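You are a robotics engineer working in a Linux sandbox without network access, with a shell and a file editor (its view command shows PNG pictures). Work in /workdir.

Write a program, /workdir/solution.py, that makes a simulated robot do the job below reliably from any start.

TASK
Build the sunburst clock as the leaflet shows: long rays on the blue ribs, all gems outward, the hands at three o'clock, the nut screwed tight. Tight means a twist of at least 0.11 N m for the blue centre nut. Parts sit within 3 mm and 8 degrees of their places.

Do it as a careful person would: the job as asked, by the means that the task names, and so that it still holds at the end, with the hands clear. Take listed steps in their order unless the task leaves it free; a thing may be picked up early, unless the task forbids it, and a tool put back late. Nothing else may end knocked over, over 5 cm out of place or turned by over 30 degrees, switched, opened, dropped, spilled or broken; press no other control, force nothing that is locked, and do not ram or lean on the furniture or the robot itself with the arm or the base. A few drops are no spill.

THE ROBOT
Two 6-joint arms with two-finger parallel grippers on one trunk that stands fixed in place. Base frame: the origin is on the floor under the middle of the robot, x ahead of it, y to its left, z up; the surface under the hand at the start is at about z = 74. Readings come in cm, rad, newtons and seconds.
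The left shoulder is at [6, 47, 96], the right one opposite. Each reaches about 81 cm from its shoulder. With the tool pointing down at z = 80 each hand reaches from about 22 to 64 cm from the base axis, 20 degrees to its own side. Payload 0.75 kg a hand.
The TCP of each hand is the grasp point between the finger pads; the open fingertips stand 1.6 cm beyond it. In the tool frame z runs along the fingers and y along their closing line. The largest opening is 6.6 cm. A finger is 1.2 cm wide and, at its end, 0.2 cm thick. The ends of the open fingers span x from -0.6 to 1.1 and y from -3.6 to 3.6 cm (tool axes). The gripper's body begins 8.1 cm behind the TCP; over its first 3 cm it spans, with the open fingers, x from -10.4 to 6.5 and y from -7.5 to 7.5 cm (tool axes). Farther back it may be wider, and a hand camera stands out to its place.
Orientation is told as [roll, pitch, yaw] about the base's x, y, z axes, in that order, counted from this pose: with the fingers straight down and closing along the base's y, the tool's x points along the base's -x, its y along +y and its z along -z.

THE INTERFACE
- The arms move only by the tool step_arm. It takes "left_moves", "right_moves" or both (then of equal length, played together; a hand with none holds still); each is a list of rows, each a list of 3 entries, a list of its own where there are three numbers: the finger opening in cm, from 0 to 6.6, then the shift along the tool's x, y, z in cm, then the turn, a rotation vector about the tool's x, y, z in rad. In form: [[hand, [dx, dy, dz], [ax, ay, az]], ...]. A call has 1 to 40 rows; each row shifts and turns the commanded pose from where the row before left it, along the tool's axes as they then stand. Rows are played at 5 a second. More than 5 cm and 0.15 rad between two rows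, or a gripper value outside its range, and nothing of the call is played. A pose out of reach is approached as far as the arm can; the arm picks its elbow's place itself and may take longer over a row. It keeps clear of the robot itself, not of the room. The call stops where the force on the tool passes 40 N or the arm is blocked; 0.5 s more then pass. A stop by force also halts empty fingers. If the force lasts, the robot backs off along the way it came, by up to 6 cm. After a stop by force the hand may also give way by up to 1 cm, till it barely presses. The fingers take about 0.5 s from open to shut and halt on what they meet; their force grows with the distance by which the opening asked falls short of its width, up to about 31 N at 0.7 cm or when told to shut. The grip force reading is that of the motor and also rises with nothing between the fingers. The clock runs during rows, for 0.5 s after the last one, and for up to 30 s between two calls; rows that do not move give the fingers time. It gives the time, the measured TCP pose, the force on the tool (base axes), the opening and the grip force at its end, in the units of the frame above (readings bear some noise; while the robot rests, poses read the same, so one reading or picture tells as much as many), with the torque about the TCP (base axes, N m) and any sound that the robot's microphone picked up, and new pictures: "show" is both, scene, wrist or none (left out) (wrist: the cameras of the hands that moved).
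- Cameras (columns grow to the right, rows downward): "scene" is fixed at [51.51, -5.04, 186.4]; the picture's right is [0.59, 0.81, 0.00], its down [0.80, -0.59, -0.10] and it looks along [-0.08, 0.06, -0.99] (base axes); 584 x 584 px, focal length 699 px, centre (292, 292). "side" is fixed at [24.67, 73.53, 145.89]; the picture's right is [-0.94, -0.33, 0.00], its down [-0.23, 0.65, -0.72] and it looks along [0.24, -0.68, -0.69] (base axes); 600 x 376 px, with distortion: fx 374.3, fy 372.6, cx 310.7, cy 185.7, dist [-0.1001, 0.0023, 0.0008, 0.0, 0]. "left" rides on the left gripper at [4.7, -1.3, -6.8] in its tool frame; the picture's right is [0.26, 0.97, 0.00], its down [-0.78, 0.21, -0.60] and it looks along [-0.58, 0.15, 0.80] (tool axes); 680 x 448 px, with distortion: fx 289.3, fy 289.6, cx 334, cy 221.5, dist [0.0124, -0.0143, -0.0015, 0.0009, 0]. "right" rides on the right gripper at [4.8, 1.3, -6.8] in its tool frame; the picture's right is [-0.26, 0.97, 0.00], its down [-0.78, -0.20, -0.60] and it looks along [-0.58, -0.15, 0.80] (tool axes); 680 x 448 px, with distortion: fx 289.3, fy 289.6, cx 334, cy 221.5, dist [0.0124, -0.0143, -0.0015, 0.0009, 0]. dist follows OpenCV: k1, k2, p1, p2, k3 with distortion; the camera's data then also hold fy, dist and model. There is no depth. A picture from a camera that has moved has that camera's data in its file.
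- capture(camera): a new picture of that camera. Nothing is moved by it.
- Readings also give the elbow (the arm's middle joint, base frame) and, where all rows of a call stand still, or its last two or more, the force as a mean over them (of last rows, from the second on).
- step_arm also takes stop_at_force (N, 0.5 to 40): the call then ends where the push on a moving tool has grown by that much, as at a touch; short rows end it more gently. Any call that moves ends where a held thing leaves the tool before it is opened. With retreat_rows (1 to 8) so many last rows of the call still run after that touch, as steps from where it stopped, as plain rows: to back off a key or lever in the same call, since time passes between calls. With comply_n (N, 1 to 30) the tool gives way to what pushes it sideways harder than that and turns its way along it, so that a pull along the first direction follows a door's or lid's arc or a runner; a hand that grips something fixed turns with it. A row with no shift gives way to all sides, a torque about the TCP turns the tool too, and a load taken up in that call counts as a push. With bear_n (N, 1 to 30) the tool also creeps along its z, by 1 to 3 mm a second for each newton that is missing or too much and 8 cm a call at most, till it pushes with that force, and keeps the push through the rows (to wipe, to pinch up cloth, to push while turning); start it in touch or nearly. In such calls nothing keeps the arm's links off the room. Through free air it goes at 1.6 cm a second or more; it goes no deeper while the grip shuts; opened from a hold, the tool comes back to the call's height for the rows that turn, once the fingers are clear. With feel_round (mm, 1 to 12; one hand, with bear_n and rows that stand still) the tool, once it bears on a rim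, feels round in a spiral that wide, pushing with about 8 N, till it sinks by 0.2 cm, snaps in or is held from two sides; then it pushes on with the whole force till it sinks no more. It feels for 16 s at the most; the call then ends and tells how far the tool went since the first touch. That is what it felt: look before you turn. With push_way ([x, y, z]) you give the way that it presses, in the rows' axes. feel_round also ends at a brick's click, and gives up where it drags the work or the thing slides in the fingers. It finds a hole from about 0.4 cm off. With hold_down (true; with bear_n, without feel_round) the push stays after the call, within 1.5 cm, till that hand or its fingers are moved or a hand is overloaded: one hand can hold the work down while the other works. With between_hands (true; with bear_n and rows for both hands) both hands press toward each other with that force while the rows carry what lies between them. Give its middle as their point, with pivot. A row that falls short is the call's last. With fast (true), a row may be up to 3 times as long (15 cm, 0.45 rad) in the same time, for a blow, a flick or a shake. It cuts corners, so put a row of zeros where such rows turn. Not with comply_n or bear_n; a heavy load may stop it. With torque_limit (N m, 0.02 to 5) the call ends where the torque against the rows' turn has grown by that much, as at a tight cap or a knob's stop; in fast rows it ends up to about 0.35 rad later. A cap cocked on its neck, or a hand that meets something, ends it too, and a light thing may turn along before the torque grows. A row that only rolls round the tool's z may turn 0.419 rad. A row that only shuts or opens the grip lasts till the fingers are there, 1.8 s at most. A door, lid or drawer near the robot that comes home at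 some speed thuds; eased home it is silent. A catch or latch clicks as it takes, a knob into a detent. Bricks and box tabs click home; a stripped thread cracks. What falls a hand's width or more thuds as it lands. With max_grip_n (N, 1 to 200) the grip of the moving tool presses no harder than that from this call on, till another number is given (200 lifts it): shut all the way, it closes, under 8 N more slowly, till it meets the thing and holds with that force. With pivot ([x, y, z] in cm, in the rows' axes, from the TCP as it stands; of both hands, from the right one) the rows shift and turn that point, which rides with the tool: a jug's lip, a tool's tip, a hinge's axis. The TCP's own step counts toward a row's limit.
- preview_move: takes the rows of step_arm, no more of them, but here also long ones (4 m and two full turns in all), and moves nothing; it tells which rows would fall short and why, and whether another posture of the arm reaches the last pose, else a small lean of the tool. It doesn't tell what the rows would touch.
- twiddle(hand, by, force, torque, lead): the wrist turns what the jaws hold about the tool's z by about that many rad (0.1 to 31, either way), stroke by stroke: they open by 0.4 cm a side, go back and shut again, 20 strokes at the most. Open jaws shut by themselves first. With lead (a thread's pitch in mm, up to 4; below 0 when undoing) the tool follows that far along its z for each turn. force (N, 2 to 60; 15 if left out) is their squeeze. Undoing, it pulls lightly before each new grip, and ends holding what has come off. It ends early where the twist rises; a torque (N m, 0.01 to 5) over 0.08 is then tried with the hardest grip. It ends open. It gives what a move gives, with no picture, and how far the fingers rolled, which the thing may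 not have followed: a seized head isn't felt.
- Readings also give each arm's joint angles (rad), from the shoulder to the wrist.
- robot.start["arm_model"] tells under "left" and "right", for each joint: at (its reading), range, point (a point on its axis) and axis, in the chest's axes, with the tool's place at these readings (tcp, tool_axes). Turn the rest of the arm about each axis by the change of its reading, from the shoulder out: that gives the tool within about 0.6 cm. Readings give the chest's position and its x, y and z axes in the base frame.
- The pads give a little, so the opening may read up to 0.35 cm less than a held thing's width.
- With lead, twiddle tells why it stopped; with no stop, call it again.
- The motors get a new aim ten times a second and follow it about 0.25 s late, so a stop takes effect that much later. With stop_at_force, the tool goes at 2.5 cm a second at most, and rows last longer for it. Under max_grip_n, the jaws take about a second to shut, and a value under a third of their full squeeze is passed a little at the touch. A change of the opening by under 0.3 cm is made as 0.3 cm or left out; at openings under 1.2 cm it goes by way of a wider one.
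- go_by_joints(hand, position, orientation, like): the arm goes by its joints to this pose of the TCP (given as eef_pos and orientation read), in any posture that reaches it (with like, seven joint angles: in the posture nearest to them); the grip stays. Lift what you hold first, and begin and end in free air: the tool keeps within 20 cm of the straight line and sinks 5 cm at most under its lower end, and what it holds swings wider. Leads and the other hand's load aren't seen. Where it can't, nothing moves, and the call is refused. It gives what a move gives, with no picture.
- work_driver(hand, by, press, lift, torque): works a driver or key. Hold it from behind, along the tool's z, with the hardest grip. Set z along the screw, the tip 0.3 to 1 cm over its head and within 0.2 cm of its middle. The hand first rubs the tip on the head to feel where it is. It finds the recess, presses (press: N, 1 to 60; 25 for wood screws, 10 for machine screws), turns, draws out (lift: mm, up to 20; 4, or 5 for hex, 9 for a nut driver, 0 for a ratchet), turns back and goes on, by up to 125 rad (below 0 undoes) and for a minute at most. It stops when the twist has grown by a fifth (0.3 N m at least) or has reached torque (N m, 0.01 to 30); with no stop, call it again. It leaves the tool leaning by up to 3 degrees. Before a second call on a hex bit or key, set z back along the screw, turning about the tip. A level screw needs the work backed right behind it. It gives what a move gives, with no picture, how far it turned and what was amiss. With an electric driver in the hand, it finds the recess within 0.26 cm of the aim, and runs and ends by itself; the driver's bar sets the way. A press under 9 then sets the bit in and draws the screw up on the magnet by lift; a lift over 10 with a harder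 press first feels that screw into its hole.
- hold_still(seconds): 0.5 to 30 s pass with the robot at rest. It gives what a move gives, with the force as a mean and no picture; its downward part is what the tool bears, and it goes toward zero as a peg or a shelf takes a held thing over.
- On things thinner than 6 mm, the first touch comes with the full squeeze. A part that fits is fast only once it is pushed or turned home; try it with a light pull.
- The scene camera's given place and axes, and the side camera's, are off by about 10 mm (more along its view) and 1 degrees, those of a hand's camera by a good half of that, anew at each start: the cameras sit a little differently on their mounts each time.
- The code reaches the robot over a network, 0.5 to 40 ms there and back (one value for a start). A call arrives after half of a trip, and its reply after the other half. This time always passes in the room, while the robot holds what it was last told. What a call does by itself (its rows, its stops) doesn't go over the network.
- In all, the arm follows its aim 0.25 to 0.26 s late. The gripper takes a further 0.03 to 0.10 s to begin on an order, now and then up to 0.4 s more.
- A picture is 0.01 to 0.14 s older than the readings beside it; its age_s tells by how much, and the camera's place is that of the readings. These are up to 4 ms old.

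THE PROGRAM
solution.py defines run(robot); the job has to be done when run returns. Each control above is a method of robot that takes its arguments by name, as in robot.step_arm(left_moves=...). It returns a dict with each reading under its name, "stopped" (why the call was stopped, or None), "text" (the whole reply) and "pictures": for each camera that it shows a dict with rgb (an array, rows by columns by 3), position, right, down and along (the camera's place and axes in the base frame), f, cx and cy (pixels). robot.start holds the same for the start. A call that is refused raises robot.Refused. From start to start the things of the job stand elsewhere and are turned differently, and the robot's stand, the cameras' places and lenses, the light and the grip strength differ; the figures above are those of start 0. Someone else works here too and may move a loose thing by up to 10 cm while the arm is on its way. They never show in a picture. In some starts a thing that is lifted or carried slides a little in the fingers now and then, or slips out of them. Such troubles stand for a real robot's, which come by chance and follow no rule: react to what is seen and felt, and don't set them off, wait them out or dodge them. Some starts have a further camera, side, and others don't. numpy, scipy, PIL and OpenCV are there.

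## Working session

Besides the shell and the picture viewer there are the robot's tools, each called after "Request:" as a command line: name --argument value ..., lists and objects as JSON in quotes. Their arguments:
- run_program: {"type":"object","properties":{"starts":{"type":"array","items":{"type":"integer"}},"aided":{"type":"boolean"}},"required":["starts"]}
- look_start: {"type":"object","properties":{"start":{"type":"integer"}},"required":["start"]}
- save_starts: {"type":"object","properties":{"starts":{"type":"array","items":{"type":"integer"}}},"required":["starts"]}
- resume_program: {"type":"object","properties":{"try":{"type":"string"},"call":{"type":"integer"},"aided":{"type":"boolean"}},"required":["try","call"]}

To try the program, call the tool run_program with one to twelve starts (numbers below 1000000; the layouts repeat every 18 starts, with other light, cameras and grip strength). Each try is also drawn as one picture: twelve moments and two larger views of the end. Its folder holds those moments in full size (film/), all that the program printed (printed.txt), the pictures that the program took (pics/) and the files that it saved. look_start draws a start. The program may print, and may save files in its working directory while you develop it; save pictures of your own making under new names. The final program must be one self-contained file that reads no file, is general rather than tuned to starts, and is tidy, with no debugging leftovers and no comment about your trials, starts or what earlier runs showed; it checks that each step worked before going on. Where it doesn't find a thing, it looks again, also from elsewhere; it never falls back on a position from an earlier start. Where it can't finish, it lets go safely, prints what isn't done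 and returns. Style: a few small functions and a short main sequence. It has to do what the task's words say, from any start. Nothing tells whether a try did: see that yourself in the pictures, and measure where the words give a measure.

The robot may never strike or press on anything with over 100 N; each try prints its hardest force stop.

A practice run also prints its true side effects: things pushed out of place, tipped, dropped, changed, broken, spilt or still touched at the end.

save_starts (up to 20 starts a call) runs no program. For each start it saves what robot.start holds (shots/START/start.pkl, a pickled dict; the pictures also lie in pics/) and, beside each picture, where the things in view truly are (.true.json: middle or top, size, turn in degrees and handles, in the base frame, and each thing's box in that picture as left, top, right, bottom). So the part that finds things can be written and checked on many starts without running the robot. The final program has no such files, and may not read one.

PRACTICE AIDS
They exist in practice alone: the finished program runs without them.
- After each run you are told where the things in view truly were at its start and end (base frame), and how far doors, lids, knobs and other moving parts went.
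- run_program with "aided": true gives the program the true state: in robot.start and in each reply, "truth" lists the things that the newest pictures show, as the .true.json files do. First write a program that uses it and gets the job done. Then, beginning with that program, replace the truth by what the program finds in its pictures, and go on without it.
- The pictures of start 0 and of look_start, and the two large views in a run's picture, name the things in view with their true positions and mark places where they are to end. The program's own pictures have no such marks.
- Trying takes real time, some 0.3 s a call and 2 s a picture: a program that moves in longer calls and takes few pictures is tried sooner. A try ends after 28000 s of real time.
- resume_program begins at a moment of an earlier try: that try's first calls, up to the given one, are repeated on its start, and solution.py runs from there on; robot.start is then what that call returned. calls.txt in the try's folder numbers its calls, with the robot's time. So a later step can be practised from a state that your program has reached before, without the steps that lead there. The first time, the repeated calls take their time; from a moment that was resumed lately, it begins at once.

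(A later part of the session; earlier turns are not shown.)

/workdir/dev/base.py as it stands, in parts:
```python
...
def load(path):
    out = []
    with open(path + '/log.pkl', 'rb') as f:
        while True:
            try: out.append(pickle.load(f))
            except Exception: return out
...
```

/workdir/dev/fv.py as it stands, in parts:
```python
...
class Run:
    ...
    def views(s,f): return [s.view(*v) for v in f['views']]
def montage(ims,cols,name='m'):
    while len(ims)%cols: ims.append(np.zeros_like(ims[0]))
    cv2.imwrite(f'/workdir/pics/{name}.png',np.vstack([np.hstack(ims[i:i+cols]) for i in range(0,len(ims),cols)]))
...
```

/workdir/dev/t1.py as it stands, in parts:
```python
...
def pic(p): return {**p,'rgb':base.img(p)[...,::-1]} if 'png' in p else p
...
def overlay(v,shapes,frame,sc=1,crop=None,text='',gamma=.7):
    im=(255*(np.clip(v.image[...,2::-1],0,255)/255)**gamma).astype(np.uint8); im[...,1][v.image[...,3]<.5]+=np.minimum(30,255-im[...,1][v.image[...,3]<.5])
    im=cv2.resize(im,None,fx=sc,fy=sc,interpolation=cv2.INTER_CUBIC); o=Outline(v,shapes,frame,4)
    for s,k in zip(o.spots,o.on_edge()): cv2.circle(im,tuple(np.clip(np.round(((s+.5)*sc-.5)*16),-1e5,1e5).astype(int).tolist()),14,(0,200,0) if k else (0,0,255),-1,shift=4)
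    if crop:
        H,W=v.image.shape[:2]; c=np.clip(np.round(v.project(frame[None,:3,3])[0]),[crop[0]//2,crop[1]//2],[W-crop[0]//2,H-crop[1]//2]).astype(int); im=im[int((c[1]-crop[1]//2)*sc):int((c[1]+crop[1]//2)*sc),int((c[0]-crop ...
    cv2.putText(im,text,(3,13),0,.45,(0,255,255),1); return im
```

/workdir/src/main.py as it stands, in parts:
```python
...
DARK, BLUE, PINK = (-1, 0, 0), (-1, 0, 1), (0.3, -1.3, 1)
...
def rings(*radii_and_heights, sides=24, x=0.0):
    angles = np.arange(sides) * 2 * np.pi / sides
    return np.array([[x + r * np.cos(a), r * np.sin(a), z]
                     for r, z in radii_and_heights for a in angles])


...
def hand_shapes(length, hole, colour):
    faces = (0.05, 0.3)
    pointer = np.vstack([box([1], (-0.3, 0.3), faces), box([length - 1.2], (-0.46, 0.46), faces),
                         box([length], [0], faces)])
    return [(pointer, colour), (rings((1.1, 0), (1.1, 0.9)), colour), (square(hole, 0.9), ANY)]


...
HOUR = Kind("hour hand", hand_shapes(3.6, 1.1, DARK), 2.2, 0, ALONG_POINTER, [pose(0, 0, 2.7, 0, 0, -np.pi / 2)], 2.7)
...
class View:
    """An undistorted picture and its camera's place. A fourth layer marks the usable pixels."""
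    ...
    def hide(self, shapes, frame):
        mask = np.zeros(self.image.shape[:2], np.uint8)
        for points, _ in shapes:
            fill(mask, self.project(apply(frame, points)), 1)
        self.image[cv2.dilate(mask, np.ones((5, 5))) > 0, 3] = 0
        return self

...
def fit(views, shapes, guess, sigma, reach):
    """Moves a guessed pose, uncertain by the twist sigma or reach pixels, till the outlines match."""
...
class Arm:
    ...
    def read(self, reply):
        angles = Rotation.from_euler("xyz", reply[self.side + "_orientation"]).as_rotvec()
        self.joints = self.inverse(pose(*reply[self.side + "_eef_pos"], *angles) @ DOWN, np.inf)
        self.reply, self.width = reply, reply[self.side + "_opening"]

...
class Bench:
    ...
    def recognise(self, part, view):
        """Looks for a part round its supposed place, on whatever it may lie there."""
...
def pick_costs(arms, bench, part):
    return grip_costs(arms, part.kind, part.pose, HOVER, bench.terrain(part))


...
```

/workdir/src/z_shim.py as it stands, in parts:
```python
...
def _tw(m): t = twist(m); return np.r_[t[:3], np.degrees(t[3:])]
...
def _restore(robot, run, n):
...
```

View /workdir/pics/m.png

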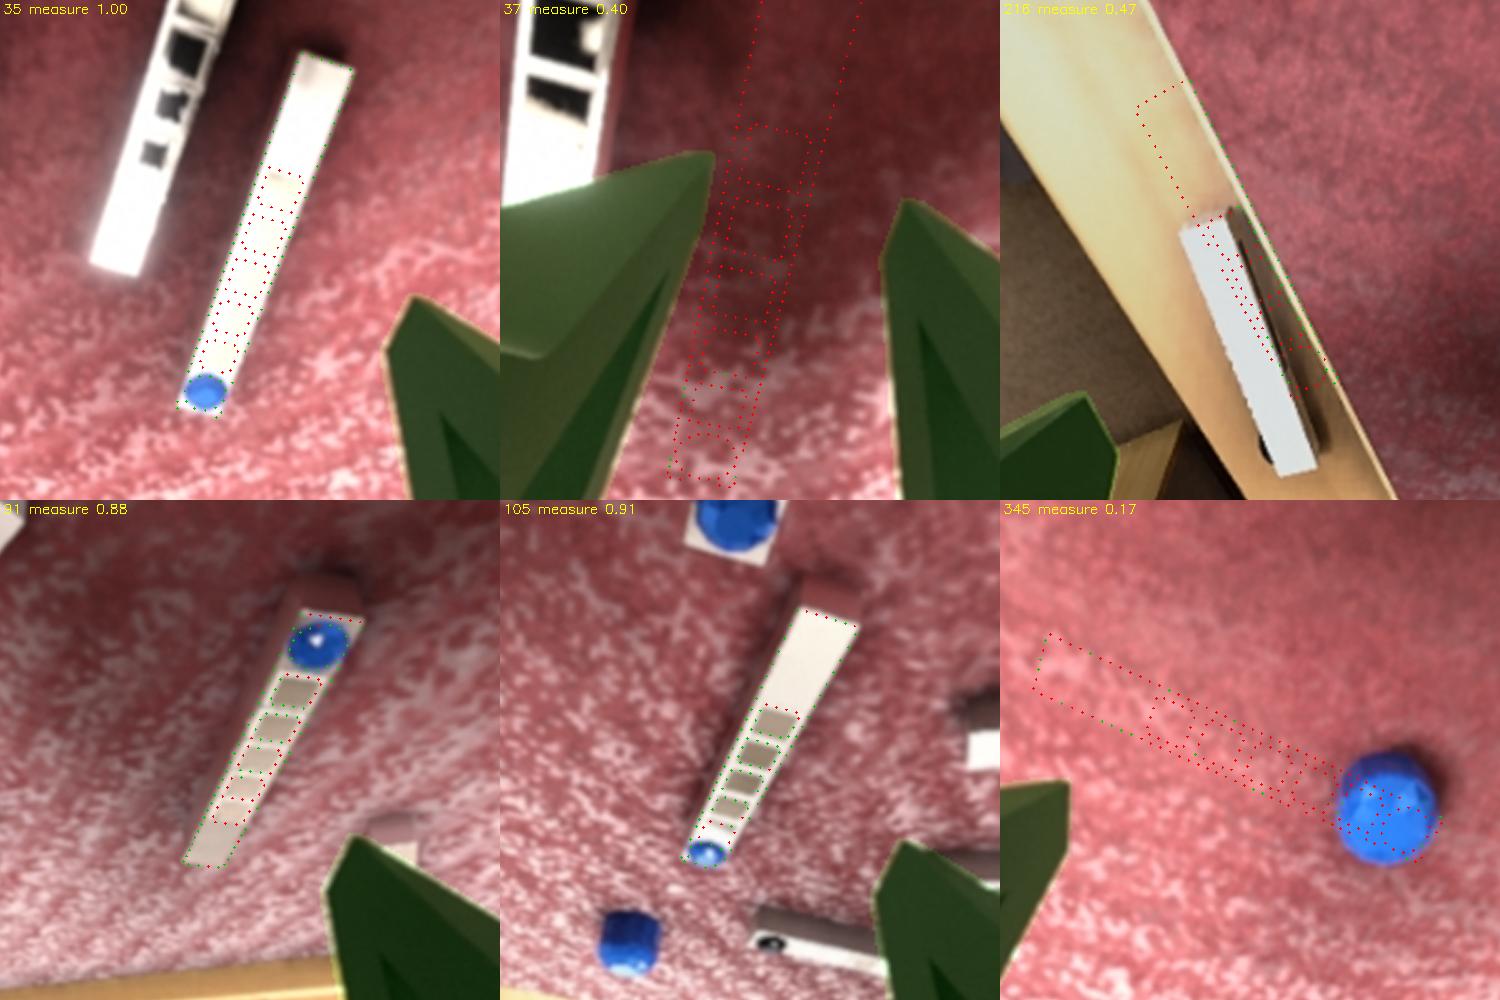

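```bash
cd /workdir/dev; cat > st.py <<'E'
import sys,time,types; sys.path.insert(0,'/workdir/dev')
import base
exec(open('/workdir/src/main.py').read()); exec(open('/workdir/src/z_shim.py').read())
def restore(run,n):
    log=base.load('/workdir/runs/'+run); now=[l['reply'] for l in log[:n+1] if 'left_eef_pos' in l['reply']][-1]
    return _restore(types.SimpleNamespace(start=now),run,n)
E
python3 - <<'E'
exec(open('/workdir/dev/st.py').read())
for run,n in (('014_start7',253),('014_start7',288),('014_start14',262)):
    j=restore(run,n); b=j.bench
    for p in b.loose:
        c=pick_costs(j.arms,b,p); print(n,p.kind.name,_tw(p.pose),c.min((1,2)))
E
awk '/^\[(28[89]|29[0-5]) /' ../runs/014_start7/trace.txt | cut -c1-170 | grep -v "fit meas"; awk '/^\[(310|31[1-9]|32[0-8]) /' ../runs/014_start14/trace.txt | cut -c1-190 | grep -v "fit meas\|gem_sh"
```

```text
253 nut [42.43 26.54 75.    0.    0.   15.  ] [   0.22 2242.76]
253 dial [  52.68  -29.21   75.     -0.     -0.   -105.  ] [3701.08    0.22]
253 minute hand [ 41.18 -43.46  75.     0.     0.     0.  ] [5396.98    0.22]
253 hour hand [  46.93  -48.46   75.     -0.     -0.   -165.  ] [7059.19    0.22]
253 short ray [34.43 23.54 75.58  0.    0.    0.  ] [   0.  2159.6]
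253 short ray [30.68 16.79 75.58  0.    0.   20.  ] [  0.   623.16]
253 short ray [26.43 36.29 75.58  0.    0.   65.  ] [   0.   2393.34]
253 short ray [ 43.43 -19.21  75.58  -0.    -0.   -90.  ] [754.96  45.9 ]
288 nut [42.2 26.6 75.   0.   0.  15. ] [   0.22 2234.59]
288 dial [  52.45  -29.15   75.     -0.     -0.   -100.  ] [3610.41    0.22]
288 minute hand [ 41.2 -43.4  75.    0.    0.    0. ] [5385.95    0.22]
288 hour hand [  46.95  -48.4    75.     -0.     -0.   -165.  ] [7048.27    0.22]
288 short ray [26.45 36.1  75.58  0.    0.   65.  ] [   0.   2358.11]
288 short ray [56.45 -6.4  75.58  0.    0.    0.  ] [762.33  48.1 ]
262 nut [51.47 17.15 75.34  0.    0.   10.  ] [   0.22 1545.98]
262 dial [ 60.97 -34.85  75.34   0.     0.   125.  ] [5533.71    0.22]
262 minute hand [ 52.47 -48.35  75.34   0.     0.     0.  ] [7123.88    0.22]
262 hour hand [ 62.47 -48.35  75.34   0.     0.     0.  ] [8012.85    0.22]
262 short ray [ 43.97  26.15  75.92   0.     0.   -55.  ] [   0.   3282.06]
262 short ray [44.47 18.4  75.92  0.    0.    0.  ] [   0.   1725.33]
262 short ray [44.47 13.4  75.92  0.    0.    0.  ] [  0.   793.65]
[288 614s]       fit fit_next short ray 1 sup 0.91 sc 175 at [36.35 -2.52 77.7 ] moved [ 0.1  -0.03  0.02  0.22  0.5  -0.58]
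[288 614s] BUILT short ray 10
[288 614s] NEXT short ray
[288 614s] route short ray [26.45 36.1  75.58] left grip [0.08 0.   1.22] tilt 12 to [3.93 6.8 ] None
[291 623s]       fit gem_showing gem 1 sup 0.20 sc 8 at [25.61 35.56 74.55] moved [ 0.04 -0.    0.02  0.07  0.05  0.03]
[291 623s]       fit gem_showing gem 1 sup 0.15 sc 0 at [25.5  35.38 74.54] moved [ 0.08 -0.02  0.01 -0.01  0.03 -0.02]
[291 623s]       fit gem_showing gem 1 sup 0.15 sc -0 at [25.99 36.54 74.6 ] moved [-0.03 -0.04  0.01  0.   -0.08 -0.21]
[291 623s]       fit gem_showing gem 1 sup 0.00 sc -6 at [26.05 36.49 74.57] moved [ 0. -0.  0. -0. -0. -0.]
[291 623s]    located long ray [25.59 35.53 74.54 -0.05  0.03 65.06] tilt 0
[291 623s] route long ray [25.59 35.53 74.54] left grip [0.08 0.   1.22] tilt 12 to [3.93 6.8 ] None
[293 627s]       fit gem_showing gem 1 sup 0.25 sc 10 at [25.63 35.59 74.54] moved [ 0.13  0.01 -0.01  0.08  0.02 -0.05]
[293 627s]       fit gem_showing gem 1 sup 0.15 sc -1 at [25.51 35.37 74.56] moved [ 0.08 -0.04  0.01 -0.02  0.    0.01]
[293 627s]       fit gem_showing gem 1 sup 0.10 sc -7 at [25.93 36.47 74.6 ] moved [ 0.06 -0.12  0.03 -0.09 -0.1  -0.34]
[293 627s]       fit gem_showing gem 1 sup 0.00 sc -6 at [26.06 36.48 74.58] moved [-0. -0.  0.  0.  0.  0.]
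[293 627s]    located long ray [25.59 35.47 74.55 -0.01 -0.06 64.96] tilt 0
[293 627s]       fit gem_showing gem 1 sup 0.25 sc 10 at [25.64 35.56 74.56] moved [ 0.1  -0.01  0.01 -0.02 -0.09 -0.02]
[295 632s]       fit gem_showing gem 1 sup 0.00 sc -4 at [25.59 35.47 74.55] moved [0. 0. 0. 0. 0. 0.]
[295 632s]       fit gem_showing gem 1 sup 0.25 sc 2 at [25.59 35.47 74.55] moved [ 0.  0.  0.  0. -0.  0.]
[295 632s] NEXT short ray
[295 632s] MISHAP no hand can take the short ray from where it seems to lie
[310 717s]       fit check_rays long ray 1 sup 0.65 sc 57 at [ 54.01 -20.45  78.01] moved [-0.01  0.08 -0.    0.05  0.16  0.22]
[310 717s]       fit check_rays long ray 1 sup 0.70 sc 53 at [ 44.68 -11.45  78.  ] moved [ 0.05  0.   -0.01  0.05 -0.03  0.29]
[310 717s]       fit check_rays long ray 1 sup 0.80 sc 52 at [ 63.   -11.37  78.  ] moved [ 0.07 -0.11 -0.02  0.03  0.2  -0.09]
[310 717s]       fit check_rays long ray 1 sup 0.80 sc 53 at [53.9  -2.15 78.06] moved [ 0.11 -0.17  0.04  0.04 -0.13 -0.08]
[310 717s]       fit check_rays short ray 1 sup 0.75 sc 49 at [ 49.95 -18.1   78.03] moved [-0.07 -0.07  0.02 -0.06 -0.05 -0.66]
[310 717s]       fit check_rays short ray 1 sup 0.75 sc 44 at [ 47.11 -15.27  78.01] moved [-0.07 -0.05 -0.   -0.12  0.05  0.2 ]
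[310 717s]       fit check_rays short ray 1 sup 0.65 sc 49 at [ 57.79 -18.    78.02] moved [-0.11  0.02  0.   -0.04  0.04 -0.44]
[310 717s]       fit check_rays short ray 1 sup 0.80 sc 48 at [46.98 -7.48 78.05] moved [ 0.02 -0.01  0.03 -0.02 -0.15 -0.31]
[310 717s]       fit check_rays short ray 1 sup 0.80 sc 54 at [57.72 -4.5  78.03] moved [ 0.03 -0.03  0.01  0.07 -0.05 -0.52]
[310 717s] parts 9 built nut(51.3,17.1,10) dial(61.1,-34.9,125) minute hand(52.3,-48.4,0) hour hand(62.3,-48.4,5) short ray(67.1,-10.9,0) short ray(45.8,23.4,125) short ray(54.6,-23.9,-90)
[310 717s] NEXT short ray
[310 717s] route short ray [45.83 23.36 75.92] left grip [ 0.75 -0.    1.42] tilt 26 to [-3.92  6.8 ] None
[312 724s]    located short ray [ 44.    26.34  75.88   0.26   0.05 -55.55] tilt 0
[312 724s] route short ray [44.   26.34 75.88] left grip [ 0.75 -0.    1.42] tilt 26 to [-3.92  6.8 ] None
[314 731s]    located short ray [ 44.15  26.19  75.96   0.04   0.03 -55.93] tilt 0
[314 731s] route short ray [44.15 26.19 75.96] left grip [ 0.75 -0.    1.42] tilt 26 to [-3.92  6.8 ] None
[316 735s]    located short ray [ 44.17  26.19  76.06  -0.02  -0.13 -55.74] tilt 0
[317 737s]       glide left [44.59 25.57 78.19] err mm [-0.83  2.15 -2.28] deg [0.39 0.83 0.12] lag [-1.16 -1.72  3.14] F [-6.9, 5.3, 1.7]
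[318 738s]       glide left [44.59 25.57 77.49] err mm [ 2.07 -1.89  2.55] deg [-0.33 -0.57  0.24] lag [ 0.86 -3.58  5.68] F [0.3, -0.9, 2.1]
[319 739s]    grip 0 1.2 [44.8  25.33 77.7 ]
[321 747s]       fit look_at_held held 1 sup 0.60 sc 119 at [49.25 -4.06 81.49] moved [ 0.04 -0.01  0.1   0.05 -0.57  0.17]
[321 747s]       fit look_at_held held 1 sup 0.71 sc 139 at [48.98 -3.85 81.84] moved [ 0.18 -0.13 -0.35  0.79  1.45 -0.96]
[321 747s]       fit follow_clock clock 1 sup 0.69 sc 881 at [ 53.89 -11.31  77.44] moved [ 0.07  0.05  0.    0.    0.11 -0.19]
[322 748s]       glide left [49.61 -3.79 81.21] err mm [ 0.25  0.78 -2.08] deg [0.1  0.23 0.15] lag [-1.48 -0.83  4.17] F [-2.2, 2.2, 2.2]
[323 750s]       glide left [49.61 -3.79 80.61] err mm [0.46 0.35 0.42] deg [ 0.1   0.   -0.21] lag [-1.04 -0.47  4.58] F [0.3, 0.7, 1.3]
[324 753s]       stage goal 0.40 err mm [-6.17  2.31] h 0.95 F [6.1, -5.9, 6.3]
[325 756s]       stage goal 0.15 err mm [-5.17  1.74] h 0.97 F [-6.2, 7.5, 6.2]
[326 759s]       stage goal 0.17 err mm [-5.51  1.08] h 0.94 F [-9.6, 9.9, 8.2]
[327 762s]       stage goal 0.14 err mm [-4.95  1.39] h 0.96 F [-7.9, 8.3, 7.6]
[328 765s]       stage goal 0.16 err mm [-6.99  0.99] h 0.96 F [10.0, -10.9, -0.4]
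[328 765s]    lower 0.96 span 57.9
```

```bash
cd /workdir/dev; cat > hr.py <<'E'
exec(open('/workdir/dev/st.py').read())
import fv
from t1 import overlay
cases=[('014_start0',296,299),('014_start0',296,301),('014_start3',414,417),('014_start14',520,522),('014_start8',292,295),('014_start8',292,344),('014_start8',292,346),('014_start8',292,348)]
R={r:fv.Run(r) for r,_,_ in cases}; ims=[]
for col in [eval(a) for a in sys.argv[1:]]:
    HOUR.shapes=hand_shapes(3.6,1.1,col)
    for r,n0,n in cases:
        n0=max(s['n'] for s in R[r].recs if s['what']=='state' and s['n']<=n0)
        j=restore(r,n0); p=[p for p in j.bench.loose if p.kind is HOUR][0]; f=[f for f in R[r].fits if f['n']==n][0]
        n_,place,hid=f['views'][-1]; v=View(fv.pic(R[r].log[n_[0]]['reply']['pictures'][n_[1]]),place)
        for h in hid: v.hide(*h)
        g=j.bench.recognise(p,v); print(col,r,n,_tw(g.pose),round(g.support,2),round(g.score))
        ims.append(overlay(v,HOUR.shapes,g.pose,1.5,(130,130),f'{g.support:.2f}',gamma=1))
fv.montage(ims,len(cases))
E
python3 hr.py "(-1.5,1.5,0)" "(-2,1.5,0)" "(-1.6,1,0.6)" "(-1.2,1,1)"
```

```text
(-1.5, 1.5, 0) 014_start0 299 [  47.501  -42.387   74.975    0.099    0.101 -146.661] 0.67 79
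(-1.5, 1.5, 0) 014_start0 301 [  47.467  -42.445   74.95     0.098    0.094 -147.318] 0.66 60
(-1.5, 1.5, 0) 014_start3 417 [  62.244  -35.345   75.324   -0.      -0.035 -101.684] 0.67 79
(-1.5, 1.5, 0) 014_start14 522 [ 62.301 -48.441  75.311  -0.02   -0.078   0.073] 0.72 97
(-1.5, 1.5, 0) 014_start8 295 [  55.227  -40.443   73.974   -0.083    0.1   -127.609] 0.33 23
(-1.5, 1.5, 0) 014_start8 344 [  55.757  -40.599   74.004   -0.074   -0.043 -139.927] 0.8 31
(-1.5, 1.5, 0) 014_start8 346 [  55.295  -40.65    74.112   12.709   13.832 -132.337] 0.73 30
(-1.5, 1.5, 0) 014_start8 348 [  55.45   -40.446   74.849    0.916   19.759 -137.081] 0.68 44
(-2, 1.5, 0) 014_start0 299 [  47.531  -42.405   75.016   -0.164   -0.089 -146.586] 0.58 77
(-2, 1.5, 0) 014_start0 301 [  47.47   -42.442   74.957   -0.05    -0.036 -147.056] 0.66 77
(-2, 1.5, 0) 014_start3 417 [  62.259  -35.345   75.328    0.036   -0.065 -100.994] 0.59 79
(-2, 1.5, 0) 014_start14 522 [ 62.313 -48.485  75.36   -0.05    0.015  -0.018] 0.72 106
(-2, 1.5, 0) 014_start8 295 [  55.214  -40.356   73.979    0.085   -0.019 -126.701] 0.43 40
(-2, 1.5, 0) 014_start8 344 [  55.76   -40.593   74.008    0.02    -0.145 -139.989] 0.78 57
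(-2, 1.5, 0) 014_start8 346 [  55.546  -40.31    74.925   15.085   14.953 -131.551] 0.65 50
(-2, 1.5, 0) 014_start8 348 [  55.502  -40.455   74.835    3.359   17.894 -136.294] 0.71 86
(-1.6, 1, 0.6) 014_start0 299 [  47.497  -42.403   74.968    0.053    0.028 -146.969] 0.69 81
(-1.6, 1, 0.6) 014_start0 301 [  47.467  -42.45    74.96    -0.13    -0.006 -147.387] 0.68 63
(-1.6, 1, 0.6) 014_start3 417 [  62.237  -35.337   75.325   -0.172   -0.054 -101.384] 0.69 81
(-1.6, 1, 0.6) 014_start14 522 [ 62.316 -48.458  75.334   0.007  -0.036   0.064] 0.77 100
(-1.6, 1, 0.6) 014_start8 295 [  55.188  -40.443   73.978    0.109    0.025 -127.573] 0.48 31
(-1.6, 1, 0.6) 014_start8 344 [  55.766  -40.606   73.974   -0.138   -0.046 -139.686] 0.8 43
(-1.6, 1, 0.6) 014_start8 346 [  55.262  -40.661   74.135   13.622   14.48  -131.817] 0.73 40
(-1.6, 1, 0.6) 014_start8 348 [  55.385  -40.463   74.898   -0.297   19.315 -137.705] 0.5 60
(-1.2, 1, 1) 014_start0 299 [  47.464  -42.392   74.949    0.12     0.117 -147.733] 0.69 82
(-1.2, 1, 1) 014_start0 301 [  47.465  -42.453   74.958    0.137    0.101 -148.023] 0.63 39
(-1.2, 1, 1) 014_start3 417 [  62.191  -35.322   75.298   -0.179    0.043 -101.457] 0.71 82
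(-1.2, 1, 1) 014_start14 522 [ 62.277 -48.399  75.266   0.069  -0.036   2.354] 0.62 94
(-1.2, 1, 1) 014_start8 295 [  55.213  -40.461   73.989   -0.122    0.062 -164.977] 0.43 10
(-1.2, 1, 1) 014_start8 344 [  55.791  -40.617   73.985   -0.08     0.034 -136.039] 0.41 5
(-1.2, 1, 1) 014_start8 346 [ 55.275 -40.672  75.191   0.943  -2.149  15.623] 0.19 12
(-1.2, 1, 1) 014_start8 348 [ 54.996 -37.489  75.011   0.131  -0.111 -40.484] 0.21 11
```

View /workdir/pics/m.png

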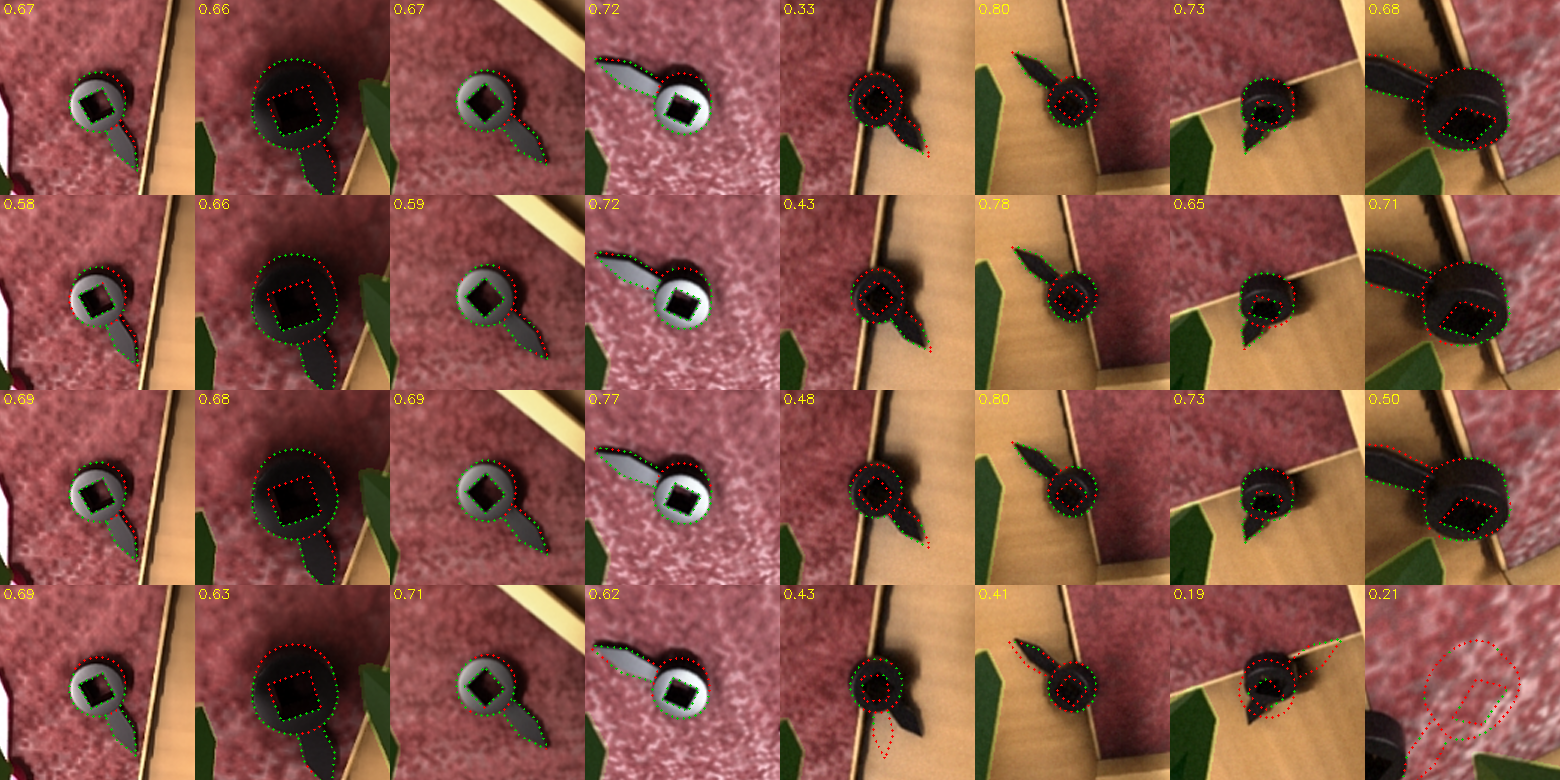

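```bash
cd /workdir/dev; python3 - <<'E'
import fv
from t1 import overlay
ims=[]
for r,ns in (('014_start8',(383,385,390,398,407)),('017_start8',None)):
    R=fv.Run(r); F=[f for f in R.fits if (f['name']=='nut' or f['name']=='held') and (ns is None or f['n'] in ns)]
    if ns is None: F=F[-3:]
    seen=set()
    for f in F:
        if f['n'] in seen: continue
        seen.add(f['n']); ims.append(overlay(R.views(f)[-1],f['shapes'],f['pose'],3,(130,130),f"{f['n']} {f['support']:.2f}",gamma=.7))
fv.montage(ims,4)
E
```

```text
(no output)
```

View /workdir/pics/m.png

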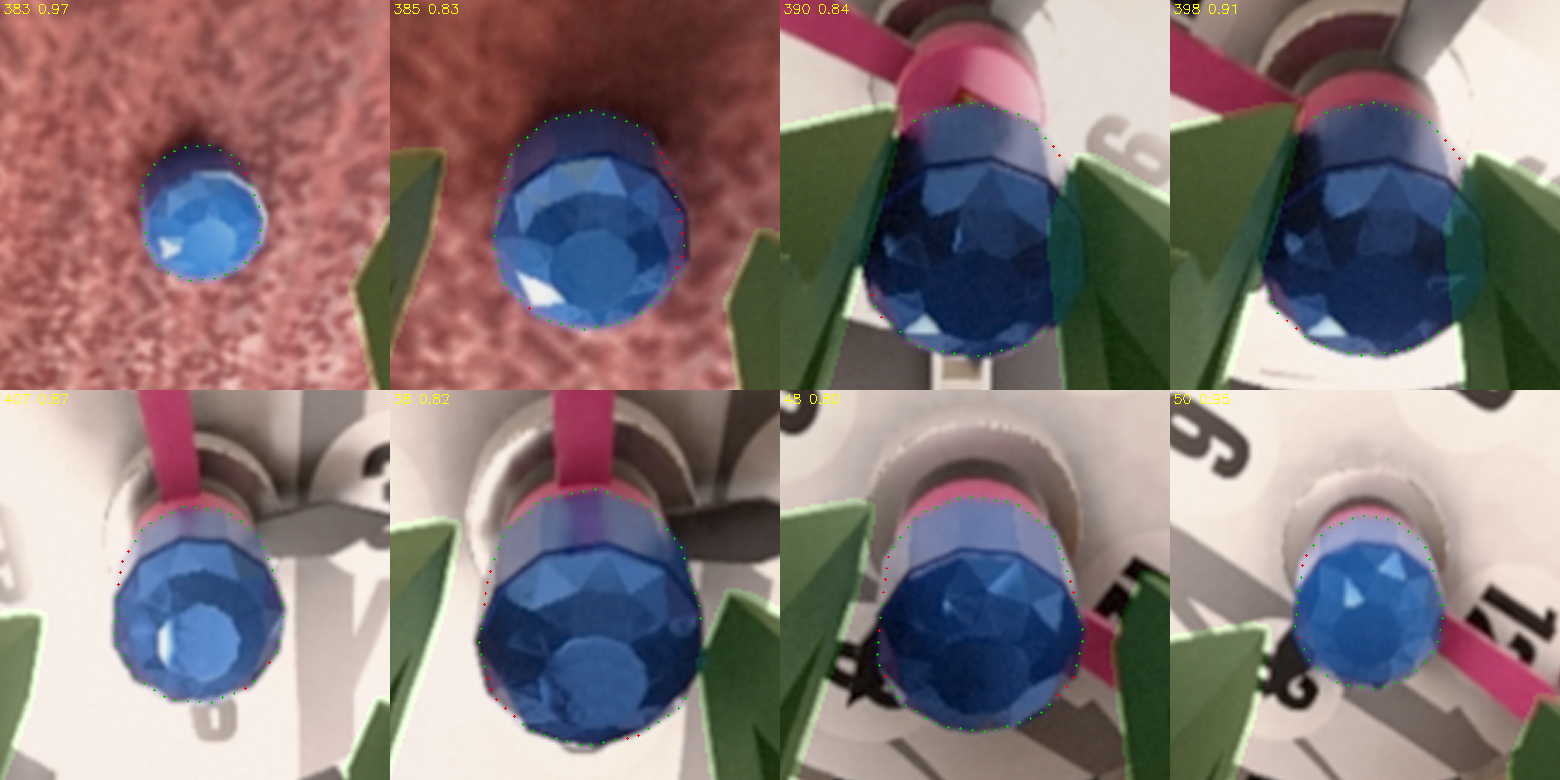

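```bash
cd /workdir/dev; python3 - <<'E'
exec(open('/workdir/dev/st.py').read())
import fv
D=[]
for r,ns in (('014_start8',(383,385,398,400,402,404,407)),('017_start8',None)):
    R=fv.Run(r); seen=set()
    for f in R.fits:
        if f['name']=='nut' and (ns is None or f['n'] in ns) and f['n'] not in seen:
            seen.add(f['n']); n_,place,hid=f['views'][-1]; v=View(fv.pic(R.log[n_[0]]['reply']['pictures'][n_[1]]),place)
            for h in hid: v.hide(*h)
            D.append((v,f['pose']))
def ev(sh):
    F=[fit([v],sh,p,(.1,.1,.2,.01,.01,.2),4) for v,p in D]; return np.round([np.mean([f.score for f in F]),np.mean([f.support for f in F]),np.mean([(f.pose-p)[2,3] for f,(v,p) in zip(F,D)])],3)
for rb in (1.05,1.1,1.15,1.2):
    for z1,z2 in ((1.3,1.45),(1.45,1.6),(1.6,1.7)):
        print(rb,z1,z2,ev([(rings((rb,0),(1.2,z1),(1.2,z2),(.55,2.2),sides=12),BLUE)]), ev([(rings((rb,0),(rb,z1),sides=12),BLUE),(rings((1.2,z1),(1.2,z2),(.55,2.2),sides=12),BLUE)]))
E
```

```text
1.05 1.3 1.45 [36.696  0.434  0.107] [36.998  0.438  0.098]
1.05 1.45 1.6 [45.427  0.508  0.078] [43.094  0.457  0.072]
1.05 1.6 1.7 [49.797  0.646  0.008] [47.98   0.521 -0.011]
1.1 1.3 1.45 [44.28   0.461  0.165] [42.506  0.409  0.16 ]
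1.1 1.45 1.6 [51.803  0.678  0.064] [50.22   0.534  0.054]
1.1 1.6 1.7 [54.894  0.784 -0.024] [56.186  0.594 -0.036]
1.15 1.3 1.45 [50.763  0.652  0.154] [49.751  0.515  0.15 ]
1.15 1.45 1.6 [56.286  0.81   0.029] [57.264  0.622  0.03 ]
1.15 1.6 1.7 [57.499  0.85  -0.057] [63.174  0.703 -0.058]
1.2 1.3 1.45 [54.92   0.775  0.121] [57.244  0.619  0.125]
1.2 1.45 1.6 [58.105  0.868 -0.004] [63.752  0.707 -0.004]
1.2 1.6 1.7 [57.25   0.857 -0.094] [65.966  0.771 -0.088]
```

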